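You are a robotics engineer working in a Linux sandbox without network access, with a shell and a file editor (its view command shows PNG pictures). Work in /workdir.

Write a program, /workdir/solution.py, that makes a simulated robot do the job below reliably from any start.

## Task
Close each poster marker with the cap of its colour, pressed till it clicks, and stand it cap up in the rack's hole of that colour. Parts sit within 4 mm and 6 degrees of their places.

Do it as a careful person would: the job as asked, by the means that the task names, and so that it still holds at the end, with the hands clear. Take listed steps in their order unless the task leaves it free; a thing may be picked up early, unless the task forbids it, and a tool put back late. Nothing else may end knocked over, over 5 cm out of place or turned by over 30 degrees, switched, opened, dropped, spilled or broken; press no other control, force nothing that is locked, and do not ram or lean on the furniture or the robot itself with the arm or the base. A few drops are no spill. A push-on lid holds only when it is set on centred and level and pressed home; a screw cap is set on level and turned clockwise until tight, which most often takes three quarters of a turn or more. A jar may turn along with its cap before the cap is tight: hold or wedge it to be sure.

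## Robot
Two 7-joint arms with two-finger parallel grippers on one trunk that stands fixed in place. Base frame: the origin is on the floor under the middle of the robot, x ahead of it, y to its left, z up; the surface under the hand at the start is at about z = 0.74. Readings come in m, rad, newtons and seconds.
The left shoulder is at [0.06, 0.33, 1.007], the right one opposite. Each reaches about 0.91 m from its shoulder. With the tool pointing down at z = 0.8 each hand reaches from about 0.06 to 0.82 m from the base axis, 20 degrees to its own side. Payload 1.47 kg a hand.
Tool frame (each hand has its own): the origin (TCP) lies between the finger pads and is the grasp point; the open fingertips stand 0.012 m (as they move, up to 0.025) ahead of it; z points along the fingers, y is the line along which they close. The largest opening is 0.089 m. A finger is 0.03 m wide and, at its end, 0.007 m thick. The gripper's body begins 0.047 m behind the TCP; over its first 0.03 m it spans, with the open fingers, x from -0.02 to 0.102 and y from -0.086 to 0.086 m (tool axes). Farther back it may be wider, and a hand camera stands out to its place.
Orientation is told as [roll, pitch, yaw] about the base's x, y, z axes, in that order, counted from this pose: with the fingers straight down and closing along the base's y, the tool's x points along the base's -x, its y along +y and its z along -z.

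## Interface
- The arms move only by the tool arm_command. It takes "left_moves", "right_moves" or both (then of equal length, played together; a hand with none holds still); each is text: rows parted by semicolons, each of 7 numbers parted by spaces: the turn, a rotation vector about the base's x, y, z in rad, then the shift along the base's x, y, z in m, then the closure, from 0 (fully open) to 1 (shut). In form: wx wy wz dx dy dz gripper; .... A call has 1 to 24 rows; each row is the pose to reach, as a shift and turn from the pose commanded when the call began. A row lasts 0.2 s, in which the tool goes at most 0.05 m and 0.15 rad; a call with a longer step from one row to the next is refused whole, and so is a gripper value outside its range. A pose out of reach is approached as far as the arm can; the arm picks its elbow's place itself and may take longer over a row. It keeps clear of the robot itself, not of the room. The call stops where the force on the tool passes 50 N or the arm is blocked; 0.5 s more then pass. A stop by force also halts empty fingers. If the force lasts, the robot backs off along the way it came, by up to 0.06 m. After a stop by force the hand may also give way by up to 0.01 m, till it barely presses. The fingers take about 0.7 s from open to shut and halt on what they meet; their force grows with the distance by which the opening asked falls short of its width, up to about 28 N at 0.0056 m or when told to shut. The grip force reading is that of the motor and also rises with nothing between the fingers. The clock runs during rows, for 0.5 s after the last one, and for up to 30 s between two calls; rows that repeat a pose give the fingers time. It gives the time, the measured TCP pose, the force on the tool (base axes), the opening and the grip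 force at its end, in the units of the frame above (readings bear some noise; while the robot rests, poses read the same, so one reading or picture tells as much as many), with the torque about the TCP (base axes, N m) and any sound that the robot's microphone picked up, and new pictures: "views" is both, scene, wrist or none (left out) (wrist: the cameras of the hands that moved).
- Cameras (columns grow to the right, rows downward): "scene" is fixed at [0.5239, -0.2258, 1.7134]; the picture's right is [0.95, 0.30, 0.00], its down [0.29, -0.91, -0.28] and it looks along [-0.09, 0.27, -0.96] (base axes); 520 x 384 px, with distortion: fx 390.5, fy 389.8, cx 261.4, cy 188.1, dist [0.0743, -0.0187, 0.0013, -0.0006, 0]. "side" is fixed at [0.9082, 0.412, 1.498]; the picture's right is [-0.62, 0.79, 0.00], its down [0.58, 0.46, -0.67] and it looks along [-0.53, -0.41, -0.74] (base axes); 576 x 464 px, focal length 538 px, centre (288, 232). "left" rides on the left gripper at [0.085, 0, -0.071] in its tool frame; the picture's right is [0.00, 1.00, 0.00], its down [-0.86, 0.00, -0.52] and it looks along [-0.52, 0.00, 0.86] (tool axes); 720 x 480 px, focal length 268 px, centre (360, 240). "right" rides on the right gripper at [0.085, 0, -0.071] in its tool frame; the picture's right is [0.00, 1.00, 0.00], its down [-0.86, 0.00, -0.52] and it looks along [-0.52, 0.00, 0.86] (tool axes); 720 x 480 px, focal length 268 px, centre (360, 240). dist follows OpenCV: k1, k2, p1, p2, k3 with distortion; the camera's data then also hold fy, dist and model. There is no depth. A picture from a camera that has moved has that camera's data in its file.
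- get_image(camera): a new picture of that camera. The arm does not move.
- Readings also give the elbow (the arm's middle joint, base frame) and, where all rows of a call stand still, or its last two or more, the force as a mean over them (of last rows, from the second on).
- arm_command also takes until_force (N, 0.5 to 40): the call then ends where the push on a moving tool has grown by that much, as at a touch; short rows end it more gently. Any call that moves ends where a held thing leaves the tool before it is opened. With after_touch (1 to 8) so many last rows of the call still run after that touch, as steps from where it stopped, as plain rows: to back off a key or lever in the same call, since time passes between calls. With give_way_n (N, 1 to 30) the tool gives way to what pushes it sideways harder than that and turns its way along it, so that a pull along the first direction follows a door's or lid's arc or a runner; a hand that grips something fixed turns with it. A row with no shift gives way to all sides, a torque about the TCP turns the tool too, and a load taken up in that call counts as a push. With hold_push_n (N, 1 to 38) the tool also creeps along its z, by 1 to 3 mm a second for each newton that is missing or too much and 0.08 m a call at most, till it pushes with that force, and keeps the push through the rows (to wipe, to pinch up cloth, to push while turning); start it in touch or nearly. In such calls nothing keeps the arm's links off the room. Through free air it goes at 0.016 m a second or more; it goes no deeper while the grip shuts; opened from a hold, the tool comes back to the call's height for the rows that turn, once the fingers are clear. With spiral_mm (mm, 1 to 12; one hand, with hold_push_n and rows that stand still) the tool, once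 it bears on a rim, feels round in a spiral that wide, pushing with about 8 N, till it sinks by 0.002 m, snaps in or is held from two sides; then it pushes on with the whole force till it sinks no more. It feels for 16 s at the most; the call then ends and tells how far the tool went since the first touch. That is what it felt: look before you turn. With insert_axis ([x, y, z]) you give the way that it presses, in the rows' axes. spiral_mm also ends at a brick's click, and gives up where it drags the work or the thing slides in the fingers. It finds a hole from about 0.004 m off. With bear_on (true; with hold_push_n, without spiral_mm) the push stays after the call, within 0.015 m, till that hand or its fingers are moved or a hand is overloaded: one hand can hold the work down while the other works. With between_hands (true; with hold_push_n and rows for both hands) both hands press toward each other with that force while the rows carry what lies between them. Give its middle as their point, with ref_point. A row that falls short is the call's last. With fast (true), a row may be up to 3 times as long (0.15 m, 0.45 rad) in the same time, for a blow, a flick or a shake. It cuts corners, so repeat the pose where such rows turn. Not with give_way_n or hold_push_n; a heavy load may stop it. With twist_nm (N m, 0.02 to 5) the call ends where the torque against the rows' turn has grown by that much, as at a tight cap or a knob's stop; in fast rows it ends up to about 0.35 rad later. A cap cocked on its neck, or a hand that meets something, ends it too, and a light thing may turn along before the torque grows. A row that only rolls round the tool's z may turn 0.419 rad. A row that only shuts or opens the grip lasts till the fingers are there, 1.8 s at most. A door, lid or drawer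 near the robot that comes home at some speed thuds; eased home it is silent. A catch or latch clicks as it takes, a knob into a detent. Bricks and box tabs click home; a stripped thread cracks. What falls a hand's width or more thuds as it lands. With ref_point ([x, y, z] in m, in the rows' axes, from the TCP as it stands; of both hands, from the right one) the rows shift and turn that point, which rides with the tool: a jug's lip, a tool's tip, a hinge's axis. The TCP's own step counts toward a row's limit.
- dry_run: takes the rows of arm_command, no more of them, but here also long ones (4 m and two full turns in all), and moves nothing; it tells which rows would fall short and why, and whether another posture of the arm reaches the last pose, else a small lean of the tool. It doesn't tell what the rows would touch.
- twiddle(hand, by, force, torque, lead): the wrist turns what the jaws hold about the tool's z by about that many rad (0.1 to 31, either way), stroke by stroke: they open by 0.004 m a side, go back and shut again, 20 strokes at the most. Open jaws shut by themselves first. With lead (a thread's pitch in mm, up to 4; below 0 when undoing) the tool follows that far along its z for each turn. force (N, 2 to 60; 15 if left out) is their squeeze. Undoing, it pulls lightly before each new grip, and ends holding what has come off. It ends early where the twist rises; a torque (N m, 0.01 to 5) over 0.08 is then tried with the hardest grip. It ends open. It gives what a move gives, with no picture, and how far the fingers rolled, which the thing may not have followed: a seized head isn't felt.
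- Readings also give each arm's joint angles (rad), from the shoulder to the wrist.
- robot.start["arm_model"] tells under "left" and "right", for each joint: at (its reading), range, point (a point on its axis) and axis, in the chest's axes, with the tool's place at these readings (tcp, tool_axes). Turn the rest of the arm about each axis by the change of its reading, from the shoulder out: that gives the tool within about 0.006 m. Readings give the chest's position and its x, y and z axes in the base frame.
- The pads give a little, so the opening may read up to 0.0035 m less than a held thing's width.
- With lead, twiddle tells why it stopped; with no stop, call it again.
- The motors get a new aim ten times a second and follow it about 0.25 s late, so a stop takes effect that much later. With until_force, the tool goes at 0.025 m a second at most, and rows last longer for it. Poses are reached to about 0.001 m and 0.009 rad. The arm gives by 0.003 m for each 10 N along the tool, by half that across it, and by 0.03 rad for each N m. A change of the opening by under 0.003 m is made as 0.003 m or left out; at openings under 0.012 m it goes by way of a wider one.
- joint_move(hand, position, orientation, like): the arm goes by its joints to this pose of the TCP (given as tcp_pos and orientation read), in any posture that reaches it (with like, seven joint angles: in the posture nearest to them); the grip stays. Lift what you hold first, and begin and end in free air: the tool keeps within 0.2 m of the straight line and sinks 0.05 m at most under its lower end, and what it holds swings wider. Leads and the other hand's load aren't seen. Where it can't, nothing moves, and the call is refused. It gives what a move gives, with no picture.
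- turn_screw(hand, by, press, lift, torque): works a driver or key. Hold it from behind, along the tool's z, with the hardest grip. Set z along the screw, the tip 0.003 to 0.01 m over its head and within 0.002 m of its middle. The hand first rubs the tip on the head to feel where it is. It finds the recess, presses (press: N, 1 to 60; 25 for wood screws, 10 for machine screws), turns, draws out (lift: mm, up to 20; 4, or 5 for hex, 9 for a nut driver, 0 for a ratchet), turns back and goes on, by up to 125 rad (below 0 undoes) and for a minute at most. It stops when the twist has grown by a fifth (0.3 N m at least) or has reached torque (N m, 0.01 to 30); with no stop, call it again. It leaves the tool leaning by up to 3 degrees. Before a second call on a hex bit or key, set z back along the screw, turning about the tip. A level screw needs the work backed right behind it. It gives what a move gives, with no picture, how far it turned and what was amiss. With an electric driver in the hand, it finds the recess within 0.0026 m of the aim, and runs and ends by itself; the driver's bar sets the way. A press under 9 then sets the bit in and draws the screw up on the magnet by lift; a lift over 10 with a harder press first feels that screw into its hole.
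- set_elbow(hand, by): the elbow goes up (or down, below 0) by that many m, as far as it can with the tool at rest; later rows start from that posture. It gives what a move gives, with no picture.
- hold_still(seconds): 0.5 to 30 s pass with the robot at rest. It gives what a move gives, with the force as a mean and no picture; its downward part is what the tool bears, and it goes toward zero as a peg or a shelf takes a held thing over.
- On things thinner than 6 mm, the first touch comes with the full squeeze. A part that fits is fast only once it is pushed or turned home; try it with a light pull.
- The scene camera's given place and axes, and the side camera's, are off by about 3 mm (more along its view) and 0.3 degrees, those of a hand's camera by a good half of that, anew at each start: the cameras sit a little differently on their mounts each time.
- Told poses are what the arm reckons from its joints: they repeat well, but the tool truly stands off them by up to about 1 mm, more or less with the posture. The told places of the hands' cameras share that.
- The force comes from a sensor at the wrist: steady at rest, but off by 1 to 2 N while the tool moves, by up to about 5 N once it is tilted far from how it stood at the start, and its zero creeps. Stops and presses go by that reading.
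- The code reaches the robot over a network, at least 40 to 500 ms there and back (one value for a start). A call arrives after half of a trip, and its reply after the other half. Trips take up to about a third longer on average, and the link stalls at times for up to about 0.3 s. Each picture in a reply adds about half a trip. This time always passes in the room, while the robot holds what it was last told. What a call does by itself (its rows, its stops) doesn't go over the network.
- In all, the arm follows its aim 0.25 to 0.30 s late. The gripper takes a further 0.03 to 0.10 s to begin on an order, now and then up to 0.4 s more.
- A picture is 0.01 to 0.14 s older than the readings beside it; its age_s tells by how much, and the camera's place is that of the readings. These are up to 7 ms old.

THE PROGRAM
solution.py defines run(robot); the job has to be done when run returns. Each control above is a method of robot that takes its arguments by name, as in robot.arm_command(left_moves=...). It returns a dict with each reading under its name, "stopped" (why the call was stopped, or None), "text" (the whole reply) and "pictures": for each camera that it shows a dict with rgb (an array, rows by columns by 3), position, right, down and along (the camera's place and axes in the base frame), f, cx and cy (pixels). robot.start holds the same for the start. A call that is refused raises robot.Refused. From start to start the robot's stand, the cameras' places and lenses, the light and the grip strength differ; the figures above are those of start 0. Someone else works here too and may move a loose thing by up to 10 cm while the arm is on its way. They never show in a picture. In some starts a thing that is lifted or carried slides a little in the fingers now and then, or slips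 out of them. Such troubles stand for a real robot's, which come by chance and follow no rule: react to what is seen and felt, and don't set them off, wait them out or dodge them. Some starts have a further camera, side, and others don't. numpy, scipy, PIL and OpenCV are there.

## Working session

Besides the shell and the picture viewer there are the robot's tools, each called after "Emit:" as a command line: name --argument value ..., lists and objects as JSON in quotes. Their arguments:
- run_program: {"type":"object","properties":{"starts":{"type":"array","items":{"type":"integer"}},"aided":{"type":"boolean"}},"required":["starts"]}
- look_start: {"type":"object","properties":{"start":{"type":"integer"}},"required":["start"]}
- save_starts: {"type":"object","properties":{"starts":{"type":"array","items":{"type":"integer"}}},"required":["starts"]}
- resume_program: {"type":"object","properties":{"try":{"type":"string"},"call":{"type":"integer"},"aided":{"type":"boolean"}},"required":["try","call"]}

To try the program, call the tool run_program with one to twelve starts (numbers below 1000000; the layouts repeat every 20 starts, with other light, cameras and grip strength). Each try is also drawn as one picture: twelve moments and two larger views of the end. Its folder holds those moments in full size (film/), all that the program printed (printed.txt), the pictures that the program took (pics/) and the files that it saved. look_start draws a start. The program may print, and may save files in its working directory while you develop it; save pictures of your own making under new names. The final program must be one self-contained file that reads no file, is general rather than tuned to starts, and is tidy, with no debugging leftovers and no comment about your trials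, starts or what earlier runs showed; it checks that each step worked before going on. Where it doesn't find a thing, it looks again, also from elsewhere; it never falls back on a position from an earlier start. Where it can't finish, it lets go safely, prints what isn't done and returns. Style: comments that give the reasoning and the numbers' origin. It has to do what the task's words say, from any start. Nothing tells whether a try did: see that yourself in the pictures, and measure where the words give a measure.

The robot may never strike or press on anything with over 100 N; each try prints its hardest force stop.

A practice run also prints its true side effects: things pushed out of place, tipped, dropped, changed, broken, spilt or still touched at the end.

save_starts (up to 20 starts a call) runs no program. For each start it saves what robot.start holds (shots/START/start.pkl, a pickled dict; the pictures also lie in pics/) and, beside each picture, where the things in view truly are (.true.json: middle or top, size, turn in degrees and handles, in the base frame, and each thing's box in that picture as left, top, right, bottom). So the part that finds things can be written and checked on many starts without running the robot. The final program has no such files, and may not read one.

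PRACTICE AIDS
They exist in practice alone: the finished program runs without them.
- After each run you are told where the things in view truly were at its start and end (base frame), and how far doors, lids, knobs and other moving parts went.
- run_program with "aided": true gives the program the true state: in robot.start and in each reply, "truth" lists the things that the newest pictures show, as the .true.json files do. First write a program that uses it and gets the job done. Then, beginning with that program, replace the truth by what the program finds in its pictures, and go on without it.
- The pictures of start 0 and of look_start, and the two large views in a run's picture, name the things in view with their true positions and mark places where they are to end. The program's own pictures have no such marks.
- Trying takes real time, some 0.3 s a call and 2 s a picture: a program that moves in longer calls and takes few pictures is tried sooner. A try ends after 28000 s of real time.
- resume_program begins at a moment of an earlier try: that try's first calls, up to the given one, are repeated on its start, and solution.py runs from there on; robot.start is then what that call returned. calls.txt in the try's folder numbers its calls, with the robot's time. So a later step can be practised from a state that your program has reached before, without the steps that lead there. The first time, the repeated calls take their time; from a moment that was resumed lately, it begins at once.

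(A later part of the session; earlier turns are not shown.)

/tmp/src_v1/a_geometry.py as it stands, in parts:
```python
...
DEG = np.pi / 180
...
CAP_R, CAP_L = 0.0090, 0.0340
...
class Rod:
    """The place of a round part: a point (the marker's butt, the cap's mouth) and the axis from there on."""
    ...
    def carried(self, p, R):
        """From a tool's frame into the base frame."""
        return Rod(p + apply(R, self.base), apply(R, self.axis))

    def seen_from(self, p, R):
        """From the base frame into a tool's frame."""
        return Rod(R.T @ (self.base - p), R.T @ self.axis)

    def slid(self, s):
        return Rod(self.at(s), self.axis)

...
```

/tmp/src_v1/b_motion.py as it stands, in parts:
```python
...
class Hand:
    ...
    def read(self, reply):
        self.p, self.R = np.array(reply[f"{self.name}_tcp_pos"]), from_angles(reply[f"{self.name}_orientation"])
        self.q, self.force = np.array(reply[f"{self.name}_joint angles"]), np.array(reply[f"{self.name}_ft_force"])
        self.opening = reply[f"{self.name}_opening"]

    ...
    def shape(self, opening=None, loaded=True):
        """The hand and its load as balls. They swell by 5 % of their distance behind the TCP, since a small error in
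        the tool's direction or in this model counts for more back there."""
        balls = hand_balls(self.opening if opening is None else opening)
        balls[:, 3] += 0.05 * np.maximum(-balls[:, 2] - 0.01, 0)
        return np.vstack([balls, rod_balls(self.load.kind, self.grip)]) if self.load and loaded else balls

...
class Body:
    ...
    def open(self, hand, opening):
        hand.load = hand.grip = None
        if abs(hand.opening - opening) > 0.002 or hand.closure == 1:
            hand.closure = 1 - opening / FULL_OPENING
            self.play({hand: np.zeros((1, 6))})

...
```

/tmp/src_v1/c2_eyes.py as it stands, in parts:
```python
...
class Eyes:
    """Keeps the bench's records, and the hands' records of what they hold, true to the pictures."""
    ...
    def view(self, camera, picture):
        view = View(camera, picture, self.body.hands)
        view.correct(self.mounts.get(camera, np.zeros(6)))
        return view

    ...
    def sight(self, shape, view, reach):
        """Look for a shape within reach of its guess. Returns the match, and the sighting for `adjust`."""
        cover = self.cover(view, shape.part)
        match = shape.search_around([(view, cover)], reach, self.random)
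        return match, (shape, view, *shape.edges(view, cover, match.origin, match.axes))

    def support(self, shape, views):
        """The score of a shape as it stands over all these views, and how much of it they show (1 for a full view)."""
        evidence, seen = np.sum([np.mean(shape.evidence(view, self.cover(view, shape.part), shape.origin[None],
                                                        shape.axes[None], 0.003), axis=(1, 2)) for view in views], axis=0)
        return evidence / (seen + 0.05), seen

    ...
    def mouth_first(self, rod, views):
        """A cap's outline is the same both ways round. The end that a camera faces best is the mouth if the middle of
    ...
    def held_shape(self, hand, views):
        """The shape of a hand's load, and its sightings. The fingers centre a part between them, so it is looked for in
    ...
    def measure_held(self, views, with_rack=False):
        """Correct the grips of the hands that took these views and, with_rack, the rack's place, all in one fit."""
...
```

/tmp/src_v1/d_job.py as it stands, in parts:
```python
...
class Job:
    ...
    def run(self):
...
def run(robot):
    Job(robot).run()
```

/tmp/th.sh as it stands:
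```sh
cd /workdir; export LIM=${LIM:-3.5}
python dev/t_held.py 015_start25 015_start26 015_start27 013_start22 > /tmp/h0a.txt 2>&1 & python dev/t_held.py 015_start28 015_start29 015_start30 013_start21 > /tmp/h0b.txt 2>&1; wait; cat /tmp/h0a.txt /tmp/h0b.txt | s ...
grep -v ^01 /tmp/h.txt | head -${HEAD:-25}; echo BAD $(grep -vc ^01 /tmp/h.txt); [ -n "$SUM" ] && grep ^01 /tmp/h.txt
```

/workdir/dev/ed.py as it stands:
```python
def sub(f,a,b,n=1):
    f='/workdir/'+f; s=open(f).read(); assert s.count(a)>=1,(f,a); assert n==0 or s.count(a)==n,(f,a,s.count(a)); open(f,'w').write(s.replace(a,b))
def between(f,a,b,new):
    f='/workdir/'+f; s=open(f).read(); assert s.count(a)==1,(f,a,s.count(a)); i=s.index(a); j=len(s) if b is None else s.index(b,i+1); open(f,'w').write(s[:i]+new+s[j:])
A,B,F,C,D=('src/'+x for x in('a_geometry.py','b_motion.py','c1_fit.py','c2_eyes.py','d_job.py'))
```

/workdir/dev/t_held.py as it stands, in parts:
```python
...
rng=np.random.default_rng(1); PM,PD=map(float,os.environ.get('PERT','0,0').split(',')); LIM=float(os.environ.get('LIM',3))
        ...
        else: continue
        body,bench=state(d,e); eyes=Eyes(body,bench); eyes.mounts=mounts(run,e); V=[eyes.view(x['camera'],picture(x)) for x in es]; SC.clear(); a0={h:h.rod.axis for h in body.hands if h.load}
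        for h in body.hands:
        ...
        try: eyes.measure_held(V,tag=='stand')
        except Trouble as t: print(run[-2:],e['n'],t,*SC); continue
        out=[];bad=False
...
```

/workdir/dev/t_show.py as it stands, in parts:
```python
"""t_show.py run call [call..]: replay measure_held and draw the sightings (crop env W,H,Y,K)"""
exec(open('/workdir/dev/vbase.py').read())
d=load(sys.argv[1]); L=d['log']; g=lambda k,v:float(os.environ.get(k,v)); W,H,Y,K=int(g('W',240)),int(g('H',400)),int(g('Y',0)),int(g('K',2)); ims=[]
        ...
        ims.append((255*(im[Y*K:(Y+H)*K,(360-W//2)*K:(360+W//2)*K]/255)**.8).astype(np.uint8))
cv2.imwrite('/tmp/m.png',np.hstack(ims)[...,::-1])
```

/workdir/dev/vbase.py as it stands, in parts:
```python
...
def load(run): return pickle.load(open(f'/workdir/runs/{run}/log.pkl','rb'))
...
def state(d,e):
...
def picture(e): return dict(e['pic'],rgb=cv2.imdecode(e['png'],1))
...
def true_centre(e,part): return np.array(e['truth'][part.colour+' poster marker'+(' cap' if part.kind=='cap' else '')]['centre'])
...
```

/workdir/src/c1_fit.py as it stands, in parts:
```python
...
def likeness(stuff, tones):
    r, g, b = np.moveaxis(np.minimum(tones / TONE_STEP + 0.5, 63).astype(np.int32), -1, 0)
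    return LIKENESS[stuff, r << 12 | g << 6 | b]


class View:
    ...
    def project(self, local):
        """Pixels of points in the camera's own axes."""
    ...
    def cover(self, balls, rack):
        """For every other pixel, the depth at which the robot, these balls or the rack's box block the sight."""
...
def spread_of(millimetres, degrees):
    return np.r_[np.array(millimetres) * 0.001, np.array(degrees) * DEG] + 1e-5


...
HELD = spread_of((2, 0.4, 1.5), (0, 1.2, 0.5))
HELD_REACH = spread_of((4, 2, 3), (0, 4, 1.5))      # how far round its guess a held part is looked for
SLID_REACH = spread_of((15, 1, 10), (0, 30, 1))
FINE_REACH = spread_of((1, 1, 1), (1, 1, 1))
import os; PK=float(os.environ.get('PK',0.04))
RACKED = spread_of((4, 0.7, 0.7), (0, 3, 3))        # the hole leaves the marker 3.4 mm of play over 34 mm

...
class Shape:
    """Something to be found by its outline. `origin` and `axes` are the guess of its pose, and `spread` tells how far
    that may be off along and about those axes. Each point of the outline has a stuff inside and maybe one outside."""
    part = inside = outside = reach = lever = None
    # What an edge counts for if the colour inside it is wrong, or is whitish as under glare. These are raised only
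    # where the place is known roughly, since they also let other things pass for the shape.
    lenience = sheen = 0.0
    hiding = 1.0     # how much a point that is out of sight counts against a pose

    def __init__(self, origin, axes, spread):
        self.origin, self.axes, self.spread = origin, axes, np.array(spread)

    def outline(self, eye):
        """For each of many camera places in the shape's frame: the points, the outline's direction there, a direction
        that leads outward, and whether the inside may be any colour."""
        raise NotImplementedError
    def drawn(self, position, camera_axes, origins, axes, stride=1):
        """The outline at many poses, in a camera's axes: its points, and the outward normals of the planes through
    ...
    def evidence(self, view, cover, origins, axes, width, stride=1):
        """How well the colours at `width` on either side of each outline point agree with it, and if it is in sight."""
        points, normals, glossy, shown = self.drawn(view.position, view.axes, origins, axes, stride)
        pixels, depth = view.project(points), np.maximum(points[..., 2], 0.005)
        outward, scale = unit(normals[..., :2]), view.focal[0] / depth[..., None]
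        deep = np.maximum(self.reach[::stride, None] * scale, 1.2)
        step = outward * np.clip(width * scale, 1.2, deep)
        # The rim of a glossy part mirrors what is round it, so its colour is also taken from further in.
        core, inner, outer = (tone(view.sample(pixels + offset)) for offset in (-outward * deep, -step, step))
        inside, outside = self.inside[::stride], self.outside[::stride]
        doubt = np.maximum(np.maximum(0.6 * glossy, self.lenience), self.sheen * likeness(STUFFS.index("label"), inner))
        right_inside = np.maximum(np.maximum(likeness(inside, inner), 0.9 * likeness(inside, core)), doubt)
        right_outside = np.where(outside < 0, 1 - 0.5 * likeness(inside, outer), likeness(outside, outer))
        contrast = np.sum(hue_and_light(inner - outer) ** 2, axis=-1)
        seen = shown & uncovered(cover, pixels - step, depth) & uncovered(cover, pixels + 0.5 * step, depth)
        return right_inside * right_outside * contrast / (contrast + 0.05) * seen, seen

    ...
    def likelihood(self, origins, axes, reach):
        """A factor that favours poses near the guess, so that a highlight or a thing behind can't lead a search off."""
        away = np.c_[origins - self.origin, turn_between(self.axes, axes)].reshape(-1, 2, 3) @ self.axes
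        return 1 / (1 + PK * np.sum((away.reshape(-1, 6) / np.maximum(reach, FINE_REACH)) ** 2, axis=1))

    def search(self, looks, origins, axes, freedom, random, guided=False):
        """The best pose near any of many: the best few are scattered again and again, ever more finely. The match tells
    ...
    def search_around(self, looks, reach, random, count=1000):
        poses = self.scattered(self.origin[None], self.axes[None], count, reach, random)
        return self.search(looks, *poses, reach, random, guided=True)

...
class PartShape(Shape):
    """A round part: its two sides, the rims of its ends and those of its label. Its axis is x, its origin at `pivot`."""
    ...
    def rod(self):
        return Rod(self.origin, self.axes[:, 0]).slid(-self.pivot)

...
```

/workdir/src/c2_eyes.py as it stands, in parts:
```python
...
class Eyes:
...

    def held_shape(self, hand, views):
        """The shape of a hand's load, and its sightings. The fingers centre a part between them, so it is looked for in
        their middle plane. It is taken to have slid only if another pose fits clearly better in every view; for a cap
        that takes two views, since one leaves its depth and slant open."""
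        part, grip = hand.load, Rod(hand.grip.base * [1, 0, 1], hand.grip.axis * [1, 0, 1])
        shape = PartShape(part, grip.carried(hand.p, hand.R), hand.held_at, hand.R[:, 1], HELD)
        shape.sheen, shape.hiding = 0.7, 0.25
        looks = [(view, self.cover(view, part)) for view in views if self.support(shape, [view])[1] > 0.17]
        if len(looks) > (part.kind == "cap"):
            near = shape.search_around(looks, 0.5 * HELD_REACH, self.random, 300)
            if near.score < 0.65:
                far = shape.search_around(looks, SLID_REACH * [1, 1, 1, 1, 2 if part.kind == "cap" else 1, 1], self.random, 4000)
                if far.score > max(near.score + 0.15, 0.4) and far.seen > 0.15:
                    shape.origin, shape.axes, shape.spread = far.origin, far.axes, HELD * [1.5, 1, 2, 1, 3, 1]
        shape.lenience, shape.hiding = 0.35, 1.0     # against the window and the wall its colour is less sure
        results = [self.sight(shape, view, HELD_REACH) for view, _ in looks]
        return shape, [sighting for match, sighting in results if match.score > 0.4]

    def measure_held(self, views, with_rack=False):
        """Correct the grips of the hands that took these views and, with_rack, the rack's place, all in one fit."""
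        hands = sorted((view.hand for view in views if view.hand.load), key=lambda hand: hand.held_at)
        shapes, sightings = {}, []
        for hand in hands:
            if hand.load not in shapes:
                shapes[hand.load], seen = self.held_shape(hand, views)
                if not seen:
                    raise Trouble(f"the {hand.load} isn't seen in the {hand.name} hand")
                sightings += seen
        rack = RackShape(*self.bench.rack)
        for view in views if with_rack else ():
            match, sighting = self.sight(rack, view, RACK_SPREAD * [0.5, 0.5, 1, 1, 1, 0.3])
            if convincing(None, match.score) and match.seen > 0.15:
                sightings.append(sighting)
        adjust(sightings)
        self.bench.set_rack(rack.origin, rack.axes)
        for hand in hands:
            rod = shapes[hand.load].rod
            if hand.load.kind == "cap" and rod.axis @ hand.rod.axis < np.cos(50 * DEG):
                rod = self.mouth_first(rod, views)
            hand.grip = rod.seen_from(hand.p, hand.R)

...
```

```bash
cd /workdir && python - <<'E'
s=open('dev/t_held.py').read()
s=s.replace("""        body,bench=state(d,e); eyes""","""        if os.environ.get('COL') and not any(v[0]==os.environ['COL'] for v in e['held'].values()): continue
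        body,bench=state(d,e)
        for h in body.hands:
            if h.load and os.environ.get('TRUE'):
                j=i
                while j>0 and L[j-1].get('held',{}).get(h.name,(0,0))[:2]==e['held'][h.name][:2]: j-=1
                ax=Rod(*L[j]['held'][h.name][2]).axis; c=h.R.T@(true_centre(es[-1],h.load)-h.p)+rng.normal(0,1,3)*[.001,.0003,.001]
                h.grip=Rod(c-ax*(CAP_L/2 if h.load.kind=='cap' else 0.064),ax)
        eyes""")
s=s.replace("except Trouble as t: print(run[-2:],e['n'],t,*SC); continue","except Trouble as t: print(run[-2:],e['n'],t,*SC); continue")
open('dev/t_held.py','w').write(s)
E
for pk in 0 0.04 0.12; do echo PK $pk; PK=$pk TRUE=1 HEAD=12 sh /tmp/th.sh; done
```

```text
PK 0
25 293 put_c black [ 0.5  0.7 -0.6] 0° black cap [-4.7  1.  -0.5] 0° N20.38/0.34 F20.43/0.36 l0.49/0.34 r0.39/0.85 N20.66/0.63 l0.63/0.77 r0.70/0.71
25 299 put_c black [ 0.6  0.3 -1.1] 0° black cap [-4.9  0.8 -0.2] 0° N20.39/0.40 F20.34/0.45 l0.44/0.40 r0.44/0.85 N20.65/0.54 F20.65/0.54 l0.63/0.80 r0.77/0.61
26 49 put_c blue [-0.7  0.5 -1.1] 0° blue cap [-0.3  2.6  2.5] 1° r0.84/0.34 N20.75/0.64 l0.76/0.78 r0.89/0.63
22 55 put_c black [-0.3 -0.5 -2.6] 0° black cap [-5.2  0.3  1.6] 0° N20.66/0.32 l0.55/0.36 r0.72/0.38 N20.60/0.67 F20.59/0.67 l0.61/0.80 r0.83/0.66
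22 91 stand black closed [ 1.2 -0.2 -4.4] 0° N10.74/0.93 r0.73/0.81 r0.89/0.94
22 198 put_c purple cap [-1.  -1.2 -3.2] 0° purple [ 0.2 -0.2  0.4] 1° N20.39/0.23 F20.50/0.38 l0.69/0.43 r0.44/0.26 N20.80/0.61 l0.88/0.61 r0.79/0.78
22 565 put_c orange [-0.9 -0.  -2. ] 0° orange cap [ 7.7 -3.3  7. ] 1° N20.55/0.30 F20.59/0.45 l0.67/0.43 r0.60/0.70 N20.76/0.60 l0.77/0.81 r0.82/0.61
29 55 put_c black [ 0.4  1.7 -1.8] 0° black cap [-4.3  2.  -2.6] 0° N20.58/0.38 F20.61/0.40 l0.59/0.43 r0.63/0.66 N20.59/0.65 F20.60/0.65 l0.58/0.82 r0.82/0.64
BAD 8
PK 0.04
25 287 the black cap isnt seen in the right hand r0.40/0.40
25 293 put_c black [ 0.5  0.8 -0.7] 0° black cap [-4.4  0.3  0.9] 0° N20.41/0.36 F20.41/0.32 l0.54/0.32 r0.41/0.32 N20.64/0.62 F20.67/0.62 l0.63/0.76 r0.74/0.63
25 305 put_c black [ 0.1  0.8 -0.7] 1° black cap [ 6.4  3.8 -5.5] 1° N20.38/0.38 F20.37/0.47 l0.39/0.38 r0.46/0.62 N20.68/0.50 l0.64/0.77 r0.79/0.51
25 308 put_c black [ 0.5  1.1 -0.6] 1° black cap [-4.3 -0.3 -0.2] 1° N20.39/0.32 F20.37/0.38 l0.50/0.28 r0.39/0.38 N20.65/0.56 l0.63/0.78 r0.77/0.57
25 313 put_c black [-0.2  0.4 -1.1] 0° black cap [-4.4  0.5 -0.1] 0° N20.40/0.40 F20.34/0.66 l0.50/0.40 r0.37/0.36 N20.65/0.58 F20.64/0.61 l0.64/0.77 r0.79/0.58
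22 198 put_c purple cap [-1.  -1.3 -3.1] 0° purple [ 0.3 -0.1  0.5] 1° N20.35/0.21 F20.42/0.23 l0.71/0.43 r0.42/0.23 N20.81/0.56 l0.87/0.59 r0.79/0.75
22 207 put_c purple cap [0.  4.1 5.4] 57° purple [ 0.2 -1.2  0.3] 1° N20.21/0.26 F20.59/0.30 l0.87/0.85 r0.70/0.28 N20.81/0.48 l0.88/0.48 r0.78/0.77
22 565 put_c orange [-0.5  0.2 -2. ] 0° orange cap [ 1.8 -2.   6.8] 0° N20.44/0.34 F20.54/0.28 l0.69/0.40 r0.63/0.34 N20.76/0.59 l0.77/0.78 r0.82/0.61
22 570 put_c orange [-1.5 -2.4 -2. ] 5° orange cap [-7.6  0.7  1.7] 54° N20.07/0.26 F20.73/0.21 l0.73/0.21 r0.82/0.83 N20.00/0.00 F20.41/0.45 l0.60/0.83 r0.50/0.63
29 55 put_c black [ 0.3  1.5 -2. ] 0° black cap [-3.8  0.7  0.8] 1° N20.54/0.34 F20.49/0.36 l0.60/0.43 r0.68/0.38 N20.59/0.65 F20.59/0.65 l0.58/0.77 r0.81/0.65
BAD 10
PK 0.12
25 305 the black cap isnt seen in the right hand N20.36/0.38 F20.34/0.51 l0.39/0.38 r0.38/0.38
25 308 the black cap isnt seen in the right hand N20.40/0.30 F20.39/0.32 l0.39/0.28 r0.37/0.36
22 140 put_c purple cap [-0.5 -0.7 -0. ] 0° purple [ 0.3  2.8 -5.6] 3° l0.72/0.38 N20.15/0.77 F20.41/0.78 l0.51/0.91 r0.78/0.76
22 204 put_c purple cap [2.5 0.5 8.2] 1° purple [ 0.6 -0.  -0.6] 1° N20.44/0.19 F20.41/0.43 l0.61/0.40 r0.50/0.04 N20.79/0.61 l0.83/0.57 r0.79/0.77
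22 207 put_c purple cap [0.6 2.7 6.2] 42° purple [ 0.2 -1.3  0.2] 1° N20.21/0.26 F20.64/0.30 l0.62/0.66 r0.61/0.23 N20.81/0.49 l0.87/0.48 r0.78/0.76
22 212 put_c purple cap [-1.6  4.   6.7] 53° purple [ 0.4 -0.3  0.1] 1° N20.22/0.30 F20.65/0.26 l0.87/0.85 r0.66/0.28 N20.77/0.53 l0.87/0.54 r0.80/0.76
22 565 put_c orange [-0.3  0.1 -1.8] 0° orange cap [-3.1  0.2  2.5] 1° N20.44/0.34 F20.54/0.30 l0.41/0.34 r0.64/0.36 N20.73/0.59 l0.77/0.78 r0.82/0.61
22 570 put_c orange [ 0.6  3.9 -0.1] 5° orange cap [-7.   0.7  2.9] 53° N20.06/0.23 F20.60/0.23 l0.67/0.23 r0.82/0.85 N20.00/0.00 F20.49/0.33 l0.59/0.73 r0.56/0.46
22 573 put_c orange [-0.4  0.1 -1.5] 0° orange cap [-5.6  0.8  1. ] 37° N20.23/0.36 F20.57/0.38 l0.56/0.38 r0.74/0.64 N10.76/0.78 l0.77/0.79
22 576 put_c orange [-0.3  0.3 -1.2] 0° orange cap [-4.7  0.5  0.8] 64° N20.16/0.40 F20.68/0.40 l0.67/0.40 r0.77/0.47 N10.73/0.80 l0.77/0.78
22 579 put_c orange [-0.3  0.3 -1.3] 0° orange cap [-4.6 -0.3  0.9] 64° N20.16/0.36 F20.53/0.43 l0.65/0.36 r0.80/0.45 N10.74/0.79 l0.76/0.79
22 582 put_c orange [-0.2  0.4 -1.5] 0° orange cap [-4.  -2.1  9.3] 26° N20.15/0.36 F20.48/0.28 l0.42/0.28 r0.66/0.47 N10.74/0.79 l0.76/0.78
BAD 13
```

```bash
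cd /workdir && sed -i 's/ 013_start22//' /tmp/th.sh && cat > dev/t_ev.py <<'E'
"""t_ev.py run:call ...: evidence of the held cap at its true place, both views"""
exec(open('/workdir/dev/vbase.py').read())
rows=[]
for a in sys.argv[1:]:
    run,n=a.split(':'); n=int(n); d=load(run); L=d['log']; i=min(range(len(L)),key=lambda i:abs(L[i]['n']-n)); es=L[i-1:i+1]
    body,bench=state(d,es[0]); eyes=Eyes(body,bench); eyes.mounts=es[0]['mounts']; V=[eyes.view(x['camera'],picture(x)) for x in es]
    h=next(h for h in body.hands if h.load.kind=='cap'); ax=h.rod.axis; rod=Rod(true_centre(es[-1],h.load)-ax*CAP_L/2,ax)
    sh=PartShape(h.load,rod,.017,h.R[:,1],HELD); sh.lenience,sh.sheen=.35,.7; ims=[]
    for v in sorted(V,key=lambda v:v.hand is h):
        cov=eyes.cover(v,h.load); m=sh.search_around([(v,cov)],spread_of((.5,.5,.5),(0,.1,.1)),body.random,100)
        ev,seen=sh.evidence(v,cov,m.origin[None],m.axes[None],.002); px=v.project(sh.drawn(v.position,v.axes,m.origin[None],m.axes[None])[0][0])
        K=3; im=cv2.resize((255*np.clip(v.rgb/255,0,1)**.7).astype(np.uint8),None,fx=K,fy=K,interpolation=cv2.INTER_CUBIC)
        for p,e,s in zip(px,ev[0],seen[0]): cv2.circle(im,tuple(int(x) for x in (p+.5)*K),2,(255,int(255*min(1,e*1.3)),0) if s else (0,255,255),-1)
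        c=np.clip((px.mean(0)*K).astype(int),[150,190],[720*K-150,480*K-190]); im=im[c[1]-190:c[1]+190,c[0]-150:c[0]+150].copy(); cv2.putText(im,'%s %.2f'%(a[-6:],m.score),(5,20),0,.6,(255,255,255),2); ims.append(im)
    rows.append(np.vstack(ims))
cv2.imwrite('/tmp/m.png',np.hstack(rows)[...,::-1])
E
python dev/t_ev.py 015_start25:294 015_start25:356 015_start29:56 015_start29:59 013_start21:532
```

```text
Traceback (most recent call last):
  File "/workdir/dev/t_ev.py", line 6, in <module>
    body,bench=state(d,es[0]); eyes=Eyes(body,bench); eyes.mounts=es[0]['mounts']; V=[eyes.view(x['camera'],picture(x)) for x in es]
                                                                  ~~~~~^^^^^^^^^^
KeyError: 'mounts'
```

View /tmp/m.png

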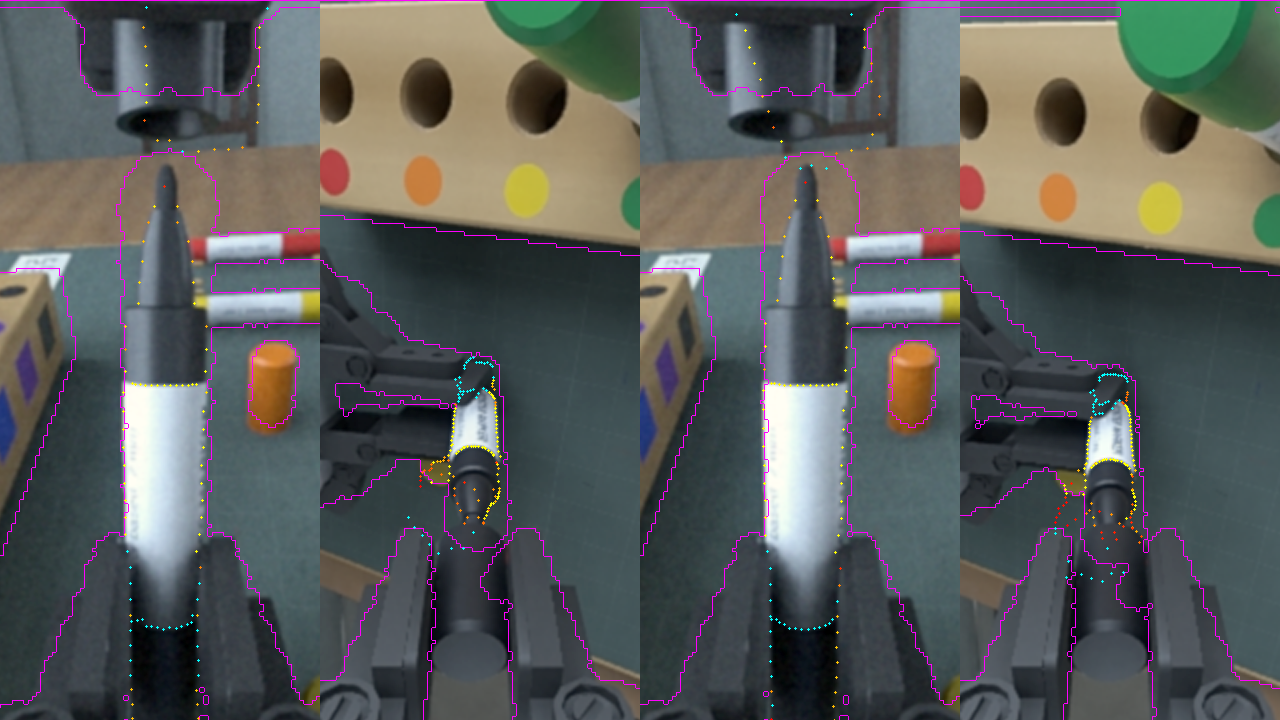

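```bash
cd /workdir && cat >> dev/vbase.py <<'E'
import re
def mounts(run,e):
    if 'mounts' in e: return e['mounts']
    m=re.search(r"\{'scene'.*\}",open(f'/workdir/runs/{run}/notes.txt').read())
    return {k:v*np.r_[[.001]*3,[DEG]*3] for k,v in eval(m[0].replace('array','np.array')).items()} if m else {}
E
sed -i "s/es\[0\]\['mounts'\]/mounts(run,es[0])/" dev/t_ev.py && python dev/t_ev.py 015_start25:294 015_start25:356 015_start29:56 015_start29:59 013_start21:532
```

```text
(no output)
```

View /tmp/m.png

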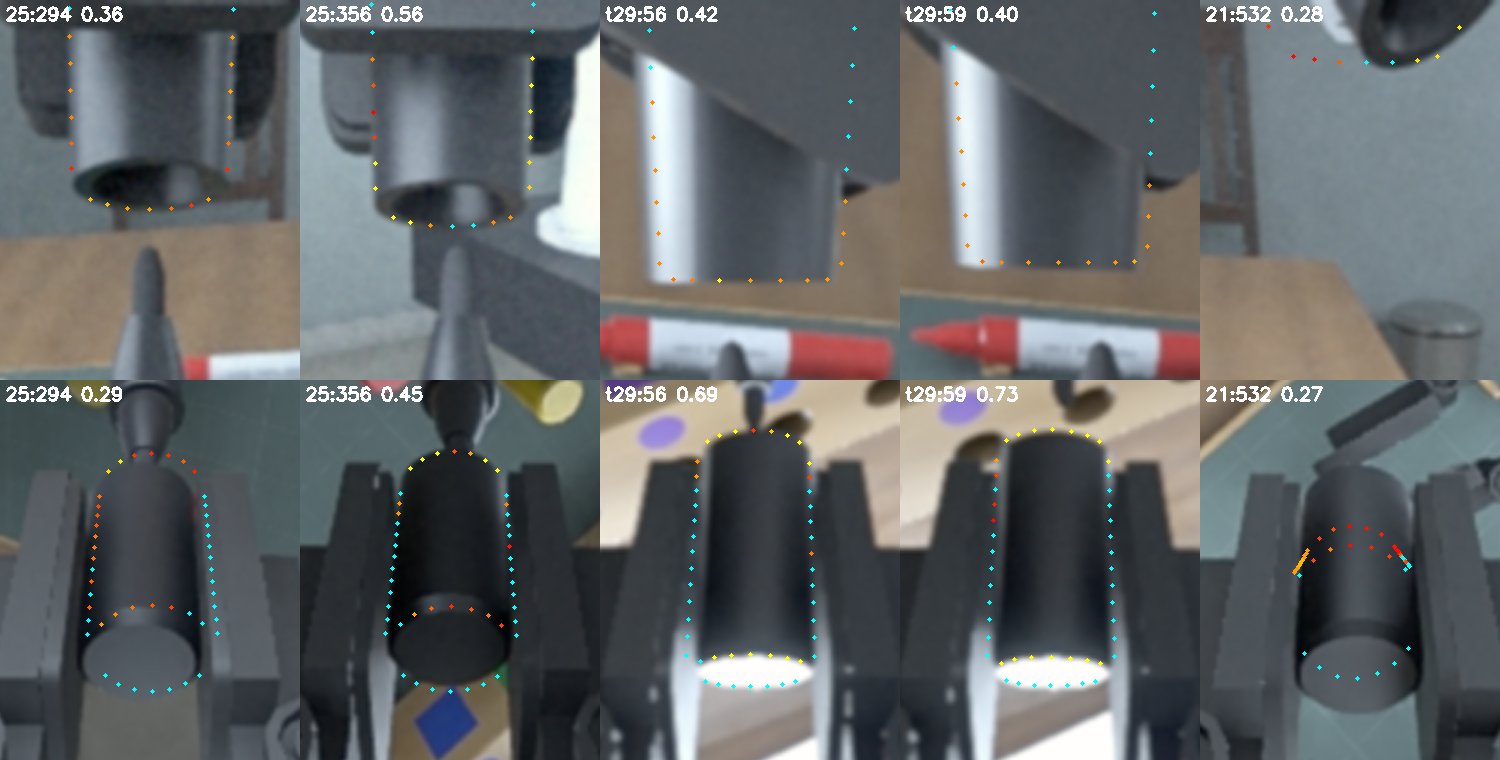

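```bash
cd /workdir && python - <<'E'
exec(open('/workdir/dev/ed.py').read())
sub(F,"1 - 0.5 * likeness(inside, outer)","1 - self.spill * likeness(inside, outer)")
sub(F,"    hiding = 1.0 ","    spill = 0.5      # how much the inside's colour counts against an edge if it is also found outside\n    hiding = 1.0 ")
sub(C,"        shape.sheen, shape.hiding = 0.7, 0.25\n","""        shape.sheen, shape.hiding = 0.7, 0.25
        if part.colour == "black":     # the fingers, the floor and the wall pass for black as well
            shape.spill = float(os.environ.get('SP',0.1))
""")
E
cat > /tmp/tb.sh <<'E'
cd /workdir; export LIM=${LIM:-3} COL=black TRUE=1
python dev/t_held.py 015_start25 015_start26 015_start27 014_start23 > /tmp/h0a.txt 2>&1 & python dev/t_held.py 015_start28 015_start29 015_start30 013_start22:0-110 > /tmp/h0b.txt 2>&1; wait; cat /tmp/h0a.txt /tmp/h0b.txt | sed "s/ marker//; s/'//g" | cut -c1-200 > /tmp/h.txt
grep -v ^01 /tmp/h.txt | head -${HEAD:-25}; echo BAD $(grep -vc ^01 /tmp/h.txt); [ -n "$SUM" ] && grep ^01 /tmp/h.txt
E
for sp in 0.5 0.2 0; do for pk in 0.04 0.1; do echo SP $sp PK $pk; SP=$sp PK=$pk HEAD=5 sh /tmp/tb.sh; done; done
```

```text
SP 0.5 PK 0.04
25 287 the black cap isnt seen in the right hand r0.38/0.40
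25 293 put_c black [ 0.5  0.7 -1. ] 0° black cap [-4.1  0.7  0.5] 1° N20.40/0.36 F20.39/0.34 l0.53/0.38 r0.40/0.34 N20.66/0.62 l0.63/0.76 r0.76/0.63
25 296 the black cap isnt seen in the right hand N20.40/0.38 F20.37/0.38 l0.37/0.38 r0.39/0.38
25 299 the black cap isnt seen in the right hand N20.39/0.38 F20.32/0.51 l0.38/0.38 r0.35/0.47
25 308 the black cap isnt seen in the right hand N20.40/0.36 F20.40/0.36 l0.38/0.34 r0.40/0.38
BAD 9
SP 0.5 PK 0.1
25 293 the black cap isnt seen in the right hand N20.40/0.36 F20.42/0.34 l0.37/0.38 r0.40/0.32
25 296 the black cap isnt seen in the right hand N20.37/0.38 F20.38/0.32 l0.39/0.38 r0.39/0.36
25 299 the black cap isnt seen in the right hand N20.39/0.38 F20.31/0.51 l0.39/0.40 r0.38/0.36
27 615 stand black closed [-0.2  0.9  3. ] 0° N10.67/0.58 r0.68/0.50 r0.92/0.45
BAD 4
SP 0.2 PK 0.04
27 615 stand black closed [-0.2  1.   3. ] 0° N10.74/0.58 r0.77/0.47 r0.93/0.46
BAD 1
SP 0.2 PK 0.1
27 615 stand black closed [-0.2  1.   3. ] 0° N10.73/0.57 r0.77/0.47 r0.92/0.45
BAD 1
SP 0 PK 0.04
27 615 stand black closed [-0.2  1.   2.9] 0° N10.78/0.58 r0.81/0.50 r0.93/0.46
BAD 1
SP 0 PK 0.1
27 615 stand black closed [-0.2  1.   2.9] 0° N10.78/0.56 r0.82/0.47 r0.92/0.45
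29 55 put_c black [ 0.4  1.  -2.8] 1° black cap [0.3 1.1 0.2] 0° N20.78/0.34 l0.78/0.34 r0.88/0.47 N20.46/0.65 F20.66/0.64 l0.68/0.79 r0.88/0.63
BAD 2
```

```bash
cd /workdir && python - <<'E'
exec(open('/workdir/dev/ed.py').read())
sub(F,"\nimport os; PK=float(os.environ.get('PK',0.04))","")
sub(F,"1 / (1 + PK * np.sum","1 / (1 + 0.07 * np.sum")
sub(C,"float(os.environ.get('SP',0.1))","0.15")
between(F,"HELD_REACH =","RACKED =","""HELD_REACH = spread_of((4, 2, 3), (0, 4, 1.5))      # how far round its guess a held part is looked for
SLID_REACH = spread_of((15, 1, 4), (0, 5, 1))       # and if it may have slid in the fingers,
SWUNG_REACH = spread_of((15, 1, 10), (0, 40, 1))    # or have swung round in them
LEAST_REACH = spread_of((1, 1, 1), (1, 1, 1))
""")
sub(F,"FINE_REACH","LEAST_REACH")
between(C,"    def held_shape(self","    def measure_held(self",'''    def held_shape(self, hand, views):
        """The shape of a hand's load, and its sightings. The fingers centre a part between them, so it is looked for in
        their middle plane. It is taken to have slid only if another pose fits clearly better in every view. One view
        leaves depth and slant open, so it takes two to tell that a part has swung round, or that a cap has slid."""
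        part, grip = hand.load, Rod(hand.grip.base * [1, 0, 1], hand.grip.axis * [1, 0, 1])
        shape = PartShape(part, grip.carried(hand.p, hand.R), hand.held_at, hand.R[:, 1], HELD)
        shape.sheen, shape.hiding = 0.7, 0.25
        if part.colour == "black":     # the fingers, the floor and the wall pass for black as well
            shape.spill = 0.15
        looks = [(view, self.cover(view, part)) for view in views if self.support(shape, [view])[1] > 0.17]
        if len(looks) > (part.kind == "cap"):
            best = near = shape.search_around(looks, 0.5 * HELD_REACH, self.random, 300)
            for reach in (SLID_REACH, SWUNG_REACH)[:len(looks)] if near.score < 0.7 else ():
                far = shape.search_around(looks, reach, self.random, 3000)
                if far.score > max(best.score + 0.12, 0.4) and far.seen > 0.15:
                    best = far
            if best is not near:
                shape.origin, shape.axes, shape.spread = best.origin, best.axes, HELD * [1.5, 1, 2, 1, 3, 1]
        shape.lenience, shape.hiding = 0.35, 1.0     # against the window and the wall its colour is less sure
        results = [self.sight(shape, view, HELD_REACH) for view, _ in looks]
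        return shape, [sighting for match, sighting in results if match.score > 0.4]

''')
E
TRUE=1 sh /tmp/th.sh; echo; TRUE=1 PERT=10,4 LIM=4 HEAD=30 SUM=1 sh /tmp/th.sh
```

```text
BAD 0

25 51 put_c blue [ 0.1  0.4 -0.7] 0° blue cap [  0.2   3.5 -10.2] 4° N20.03/0.21 F20.20/0.28 F20.31/0.28 l0.18/0.30 r0.64/0.55 N20.39/0.62 F20.68/0.62 F20.68/0.62 l0.71/0.74 r0.85/0.61
25 120 put_c purple cap [1.8 0.3 4. ] 4° purple [-0.5 -0.6 -0.8] 0° l0.71/0.38 N20.43/0.59 F20.73/0.58 F20.79/0.59 l0.85/0.57 r0.79/0.77
25 194 put_c green [-1.5  0.6 -0.6] 0° green cap [3.6 1.9 5. ] 4° r0.71/0.32 N20.53/0.59 F20.73/0.60 F20.78/0.59 l0.78/0.75 r0.86/0.57
25 197 put_c green [-1.6  0.8 -0.5] 0° green cap [3.  0.9 4.5] 4° r0.65/0.32 N20.59/0.59 F20.75/0.61 F20.76/0.61 l0.77/0.74 r0.87/0.60
25 287 put_c black [ 0.4  1.  -1.1] 0° black cap [-4.4  3.9 -8.8] 3° N20.38/0.23 F20.43/0.11 F20.42/0.43 l0.59/0.38 r0.62/0.43 N20.41/0.58 F20.72/0.62 F20.71/0.62 l0.71/0.78 r0.77/0.63
25 290 put_c black [ 0.3  1.3 -0.8] 1° black cap [ 2.3 -2.4  5.9] 4° r0.57/0.34 N20.49/0.69 F20.71/0.63 F20.69/0.59 l0.69/0.78 r0.77/0.62
25 296 put_c black [ 0.4  1.8 -0.6] 1° black cap [-1.3 -4.2  8.5] 4° r0.42/0.43 N20.44/0.64 F20.71/0.62 F20.72/0.63 l0.69/0.79 r0.73/0.61
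25 305 put_c black [ 0.1  1.  -0.9] 1° black cap [ 3.9 -2.4  7.4] 4° r0.59/0.36 N20.43/0.61 F20.72/0.58 F20.71/0.59 l0.70/0.79 r0.74/0.58
25 308 put_c black [ 0.4  1.8 -0.4] 1° black cap [-1.  -4.4  7.5] 4° r0.44/0.43 N20.47/0.63 F20.69/0.63 F20.72/0.65 l0.72/0.77 r0.74/0.61
25 352 put_c black [ 1.   0.5 -1.8] 0° black cap [-5.2 -0.9  6.7] 3° r0.65/0.34 N20.46/0.70 F20.64/0.62 F20.65/0.62 l0.67/0.76 r0.70/0.59
25 420 put_c yellow cap [0.1 3.6 8.5] 4° yellow [-0.8 -0.6 -0.2] 0° l0.51/0.40 N20.58/0.60 F20.72/0.60 F20.76/0.60 l0.81/0.59 r0.77/0.77
25 446 stand yellow closed [ 2.2 -1.2 -9.5] 2° N10.62/0.83 F10.61/0.83 l0.59/0.79 l0.88/0.73
25 493 put_c orange [-0.7  0.5 -0.6] 0° orange cap [3.3 1.6 3.2] 4° r0.73/0.38 N20.35/0.56 F20.74/0.54 F20.76/0.57 l0.77/0.75 r0.85/0.54
25 546 stand orange closed [  6.2   1.1 -12.3] 4° N10.51/0.82 F10.62/0.86 r0.55/0.72 r0.78/0.72
25 580 put_c red cap [2.5 0.9 4.3] 4° red [-1.  -1.1 -0.4] 0° l0.69/0.34 N20.41/0.53 F20.75/0.55 F20.78/0.56 l0.84/0.57 r0.76/0.77
25 583 put_c red cap [3.6 0.2 5.7] 4° red [-1.2 -1.4 -0.1] 0° l0.70/0.38 N20.31/0.54 F20.76/0.62 F20.73/0.60 l0.86/0.60 r0.77/0.77
26 115 put_c purple cap [1.  2.2 3.4] 2° purple [-0.8  0.6  0.7] 0° l0.83/0.32 N20.49/0.52 F20.83/0.59 F20.80/0.58 l0.86/0.60 r0.78/0.76
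26 118 put_c purple cap [ 0.5 -4.9 -9.5] 4° purple [-0.6  0.6  0.2] 0° l0.58/0.30 N20.38/0.50 F20.76/0.56 F20.80/0.54 l0.87/0.54 r0.75/0.75
26 153 stand purple closed [ 2.4 -0.1 -4.9] 2° N10.77/0.93 l0.78/0.84 l0.91/0.88
26 187 put_c green [-0.9  0.6 -0.7] 0° green cap [ 2.8 -0.6  5.6] 4° r0.53/0.34 N20.56/0.59 F20.74/0.60 F20.72/0.60 l0.77/0.75 r0.86/0.59
26 266 put_c black [ 0.1 -0.1 -1.4] 0° black cap [  2.6  -8.9 -11.8] 4° N20.30/0.32 F20.43/0.32 F20.41/0.32 l0.45/0.32 r0.53/0.47 N20.32/0.71 F20.58/0.73 F20.58/0.71 l0.58/0.74 r0.77/0.84
26 294 stand black closed [ 3.  -0.5 -6.1] 1° N10.30/0.78 F10.76/0.75 r0.77/0.64 r0.73/0.76
26 335 put_c yellow cap [3.  3.  5.9] 4° yellow [-0.6 -0.   0.6] 0° l0.63/0.30 N20.40/0.58 F20.74/0.60 F20.74/0.62 l0.83/0.59 r0.76/0.79
26 417 put_c orange [-0.5 -0.2 -1.3] 1° orange cap [ 3.   0.8 -5.7] 4° r0.83/0.21 N20.31/0.43 F20.74/0.57 F20.77/0.55 l0.74/0.74 r0.85/0.56
26 503 put_c red cap [-2.  -1.1 -8.6] 5° red [ 0.1 -1.   0.5] 0° N20.29/0.32 F20.43/0.13 F20.47/0.15 l0.73/0.49 r0.31/0.34 N20.34/0.55 F20.72/0.62 F20.72/0.62 l0.85/0.62 r0.73/0.80
26 506 put_c red cap [ 2.7 -2.1  7.1] 4° red [-0.5 -0.7  0.7] 0° l0.71/0.40 N20.44/0.62 F20.73/0.61 F20.72/0.62 l0.84/0.60 r0.75/0.77
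26 541 stand red closed [ 2.6  0.2 -6.2] 1° N10.27/0.77 F10.60/0.72 l0.68/0.62 l0.71/0.62
26 543 stand red closed [ 3.6  0.  -6.7] 1° N10.54/0.89 F10.68/0.92 l0.74/0.83 l0.79/0.54
27 52 put_c green [ 0.7  0.6 -1.5] 0° green cap [-0.9  4.3 -9. ] 4° N20.17/0.36 F20.56/0.11 F20.60/0.09 l0.18/0.36 r0.69/0.55 N20.36/0.63 F20.79/0.62 F20.76/0.62 l0.79/0.77 r0.89/0.61
27 55 put_c green [ 0.4  0.3 -1.1] 0° green cap [ 4.4 -1.3  4.4] 4° r0.82/0.32 N20.32/0.64 F20.78/0.63 F20.79/0.62 l0.77/0.77 r0.91/0.62
BAD 80
015_start25 {put_c: [1.5, 1.9, 2.1], put_c cap: [5.0, 9.5, 10.8], finis closed: [1.6, 2.2, 2.4], stand closed: [2.4, 7.8, 13.8], hand_ closed: [1.3, 1.6, 1.7]}
015_start26 {put_c: [1.3, 1.8, 2.1], put_c cap: [5.3, 10.2, 15.0], finis closed: [1.3, 1.8, 1.8], stand closed: [1.9, 6.8, 7.6], hand_ closed: [0.9, 1.5, 1.5]}
015_start27 {put_c: [1.3, 2.4, 3.0], put_c cap: [4.8, 9.6, 41.1], finis closed: [1.3, 1.7, 1.9], stand closed: [1.5, 4.4, 10.5], hand_ closed: [0.5, 0.7, 0.7]}
015_start28 {put_c cap: [3.6, 10.4, 12.9], put_c: [2.5, 3.1, 4.0], finis closed: [2.0, 2.7, 3.1], stand closed: [1.6, 6.8, 8.5], hand_ closed: [2.0, 2.3, 2.4]}
015_start29 {put_c: [2.1, 3.5, 3.9], put_c cap: [5.1, 7.6, 12.1], finis closed: [2.2, 2.6, 2.8], stand closed: [1.6, 4.0, 8.9], hand_ closed: [1.6, 2.3, 2.3]}
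015_start30 {put_c: [1.2, 1.8, 2.1], put_c cap: [5.3, 10.5, 11.1], finis closed: [1.5, 1.9, 1.9], stand closed: [1.4, 7.9, 10.6], hand_ closed: [1.3, 1.5, 1.6]}
013_start21 {put_c cap: [6.2, 10.2, 12.1], put_c: [1.4, 2.2, 3.1], finis closed: [2.1, 2.4, 2.4], stand closed: [1.2, 2.8, 4.8], hand_ closed: [1.6, 1.9, 2.0]}
```

```bash
cd /workdir && python - <<'E'
exec(open('/workdir/dev/ed.py').read())
sub(C,'''    def measure_held(self, views, with_rack=False):
        """Correct the grips of the hands that took these views and, with_rack, the rack's place, all in one fit."""
''','''    def measure_held(self, views, with_rack=False, rounds=3):
        """Correct the grips of the hands that took these views and, with_rack, the rack's place, all in one fit. A fit
        clings to the old grip, so it is repeated from the new one where a part has slid."""
''')
sub(C,'''        for hand in hands:
            rod = shapes[hand.load].rod
            if hand.load.kind == "cap" and rod.axis @ hand.rod.axis < np.cos(50 * DEG):
                rod = self.mouth_first(rod, views)
            hand.grip = rod.seen_from(hand.p, hand.R)
''','''        slid = max(np.linalg.norm(shapes[hand.load].rod.base - hand.rod.base) for hand in hands)
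        for hand in hands:
            rod = shapes[hand.load].rod
            if hand.load.kind == "cap" and rod.axis @ hand.rod.axis < np.cos(50 * DEG):
                rod = self.mouth_first(rod, views)
            hand.grip = rod.seen_from(hand.p, hand.R)
        if slid > 0.0025 and rounds > 1:
            self.measure_held(views, with_rack, rounds - 1)
''')
E
TRUE=1 sh /tmp/th.sh; echo; TRUE=1 PERT=10,4 LIM=4 HEAD=0 SUM=1 sh /tmp/th.sh; grep stand /tmp/h.txt | grep -v ^01 | cut -c1-150; grep -E "cap \[.*[0-9][0-9]°" /tmp/h.txt | cut -c1-200
```

```text
BAD 0

BAD 50
015_start25 {put_c: [1.5, 1.9, 2.0], put_c cap: [1.9, 8.8, 13.3], finis closed: [1.6, 2.1, 2.3], stand closed: [2.4, 7.3, 13.8], hand_ closed: [1.4, 1.6, 1.7]}
015_start26 {put_c: [1.2, 1.6, 1.8], put_c cap: [1.2, 8.4, 15.3], finis closed: [1.2, 1.7, 1.8], stand closed: [2.0, 5.0, 7.1], hand_ closed: [1.0, 1.4, 1.4]}
015_start27 {put_c: [1.3, 2.3, 3.0], put_c cap: [2.1, 9.6, 40.6], finis closed: [1.4, 1.7, 1.9], stand closed: [1.7, 3.5, 4.6], hand_ closed: [0.6, 0.7, 0.8]}
015_start28 {put_c cap: [1.5, 9.8, 12.2], put_c: [2.5, 2.9, 3.0], finis closed: [2.1, 2.6, 2.9], stand closed: [1.6, 2.3, 2.5], hand_ closed: [2.0, 2.2, 2.3]}
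015_start29 {put_c: [1.9, 2.9, 3.0], put_c cap: [2.4, 7.6, 12.3], finis closed: [1.9, 2.2, 2.3], stand closed: [1.6, 3.6, 8.9], hand_ closed: [1.6, 2.3, 2.3]}
015_start30 {put_c: [1.2, 1.6, 2.0], put_c cap: [2.1, 8.8, 10.4], finis closed: [1.4, 1.9, 2.0], stand closed: [1.5, 7.7, 10.6], hand_ closed: [1.4, 1.4, 1.5]}
013_start21 {put_c cap: [1.4, 10.0, 11.3], put_c: [1.3, 2.2, 6.1], finis closed: [1.9, 2.5, 2.5], stand closed: [1.1, 2.5, 5.0], hand_ closed: [1.6, 1.9, 2.0]}
25 446 stand yellow closed [ 2.  -1.2 -8.8] 2° N10.62/0.83 F10.61/0.83 l0.59/0.79 l0.88/0.73 N10.59/0.91 F10.56/0.89 l0.59/0.80 l0.89/0.72
25 546 stand orange closed [  6.2   1.1 -12.3] 4° N10.51/0.82 F10.62/0.86 r0.55/0.72 r0.78/0.72
26 294 stand black closed [ 3.2 -0.1 -6.3] 2° N10.30/0.78 F10.76/0.75 r0.77/0.64 r0.73/0.76 N10.76/0.74 r0.75/0.64 r0.81/0.71
26 543 stand red closed [ 2.5  0.2 -5.2] 1° N10.54/0.89 F10.68/0.92 l0.74/0.83 l0.79/0.54 N10.65/0.91 F10.70/0.89 l0.74/0.83 l0.81/0.59
27 619 stand black closed [-0.2  1.4  4.4] 1° N10.68/0.86 F10.78/0.86 r0.76/0.77 r0.84/0.34 N10.74/0.87 r0.76/0.77 r0.85/0.32
29 86 stand black closed [ 4.3 -0.8 -7.8] 5° N10.69/0.74 F10.73/0.76 r0.67/0.66 r0.92/0.86
30 321 stand black closed [ 5.6 -0.1 -9. ] 4° N10.63/0.85 F10.73/0.90 r0.63/0.80 r0.89/0.83
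30 564 stand red closed [ 0.7  7.3 -6.1] 5° N10.49/0.61 F10.49/0.77 l0.52/0.66 l0.93/0.28 N10.43/0.68 F10.50/0.80 l0.52/0.65 l0.93/0.28
21 88 stand red closed [ 3.6 -0.3 -3.4] 1° N10.31/0.77 F10.72/0.74 l0.71/0.62 l0.82/0.91 N10.73/0.74 l0.72/0.65 l0.85/0.86
```

```bash
cd /workdir && python - <<'E'
import re
for l in open('/tmp/h.txt'):
    if l.startswith('01'): continue
    m=re.search(r'cap \[([^\]]*)\]',l)
    if m:
        v=[float(x) for x in m[1].split()]
        if sum(x*x for x in v)**.5>12: print(l.strip())
    elif 'isn' in l: print(l.strip())
E
```

```text
25 287 put_c black [ 0.3  1.1 -1. ] 1° black cap [ -7.    4.4 -10.5] 1° N20.38/0.23 F20.43/0.11 F20.42/0.43 l0.59/0.38 r0.62/0.43 N20.41/0.58 F20.72/0.62 F20.71/0.62 l0.71/0.78 r0.77/0.63 N20.38/0.21
25 296 the black cap isnt seen in the right hand r0.42/0.43 N20.44/0.64 F20.71/0.62 F20.72/0.63 l0.69/0.79 r0.73/0.61 r0.40/0.38
26 266 put_c black [ 0.  -0.2 -1.3] 0° black cap [  2.5  -9.  -12.1] 3° N20.30/0.32 F20.43/0.32 F20.41/0.32 l0.45/0.32 r0.53/0.47 N20.32/0.71 F20.58/0.73 F20.58/0.71 l0.58/0.74 r0.77/0.84 N20.47/0.28
27 588 put_c black [ 0.7  1.  -2.7] 0° black cap [-15.4  16.4 -33.8] 6° N20.00/0.00 F20.00/0.00 F20.41/0.66 l0.41/0.68 r0.53/0.85 N20.26/0.53 F20.63/0.57 F20.61/0.56 l0.63/0.76 r0.74/0.55 N20.42/0.68
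28 292 put_c green [-0.8  0.4 -2.5] 0° green cap [ -4.9  -1.3 -11.1] 5° N20.26/0.26 F20.32/0.28 F20.36/0.26 l0.36/0.28 r0.79/0.51 N20.69/0.58 F20.72/0.59 F20.73/0.61 l0.78/0.79 r0.81/0.58 N20.22/0.23
29 279 put_c green [-0.   1.6 -1.5] 1° green cap [ -0.3   4.8 -11.3] 4° N20.09/0.30 F20.51/0.06 F20.14/0.43 l0.04/0.28 r0.59/0.51 N20.58/0.58 F20.76/0.59 F20.76/0.58 l0.76/0.77 r0.86/0.59 N20.09/0.30
29 525 the red cap isnt seen in the left hand l0.39/0.34
```

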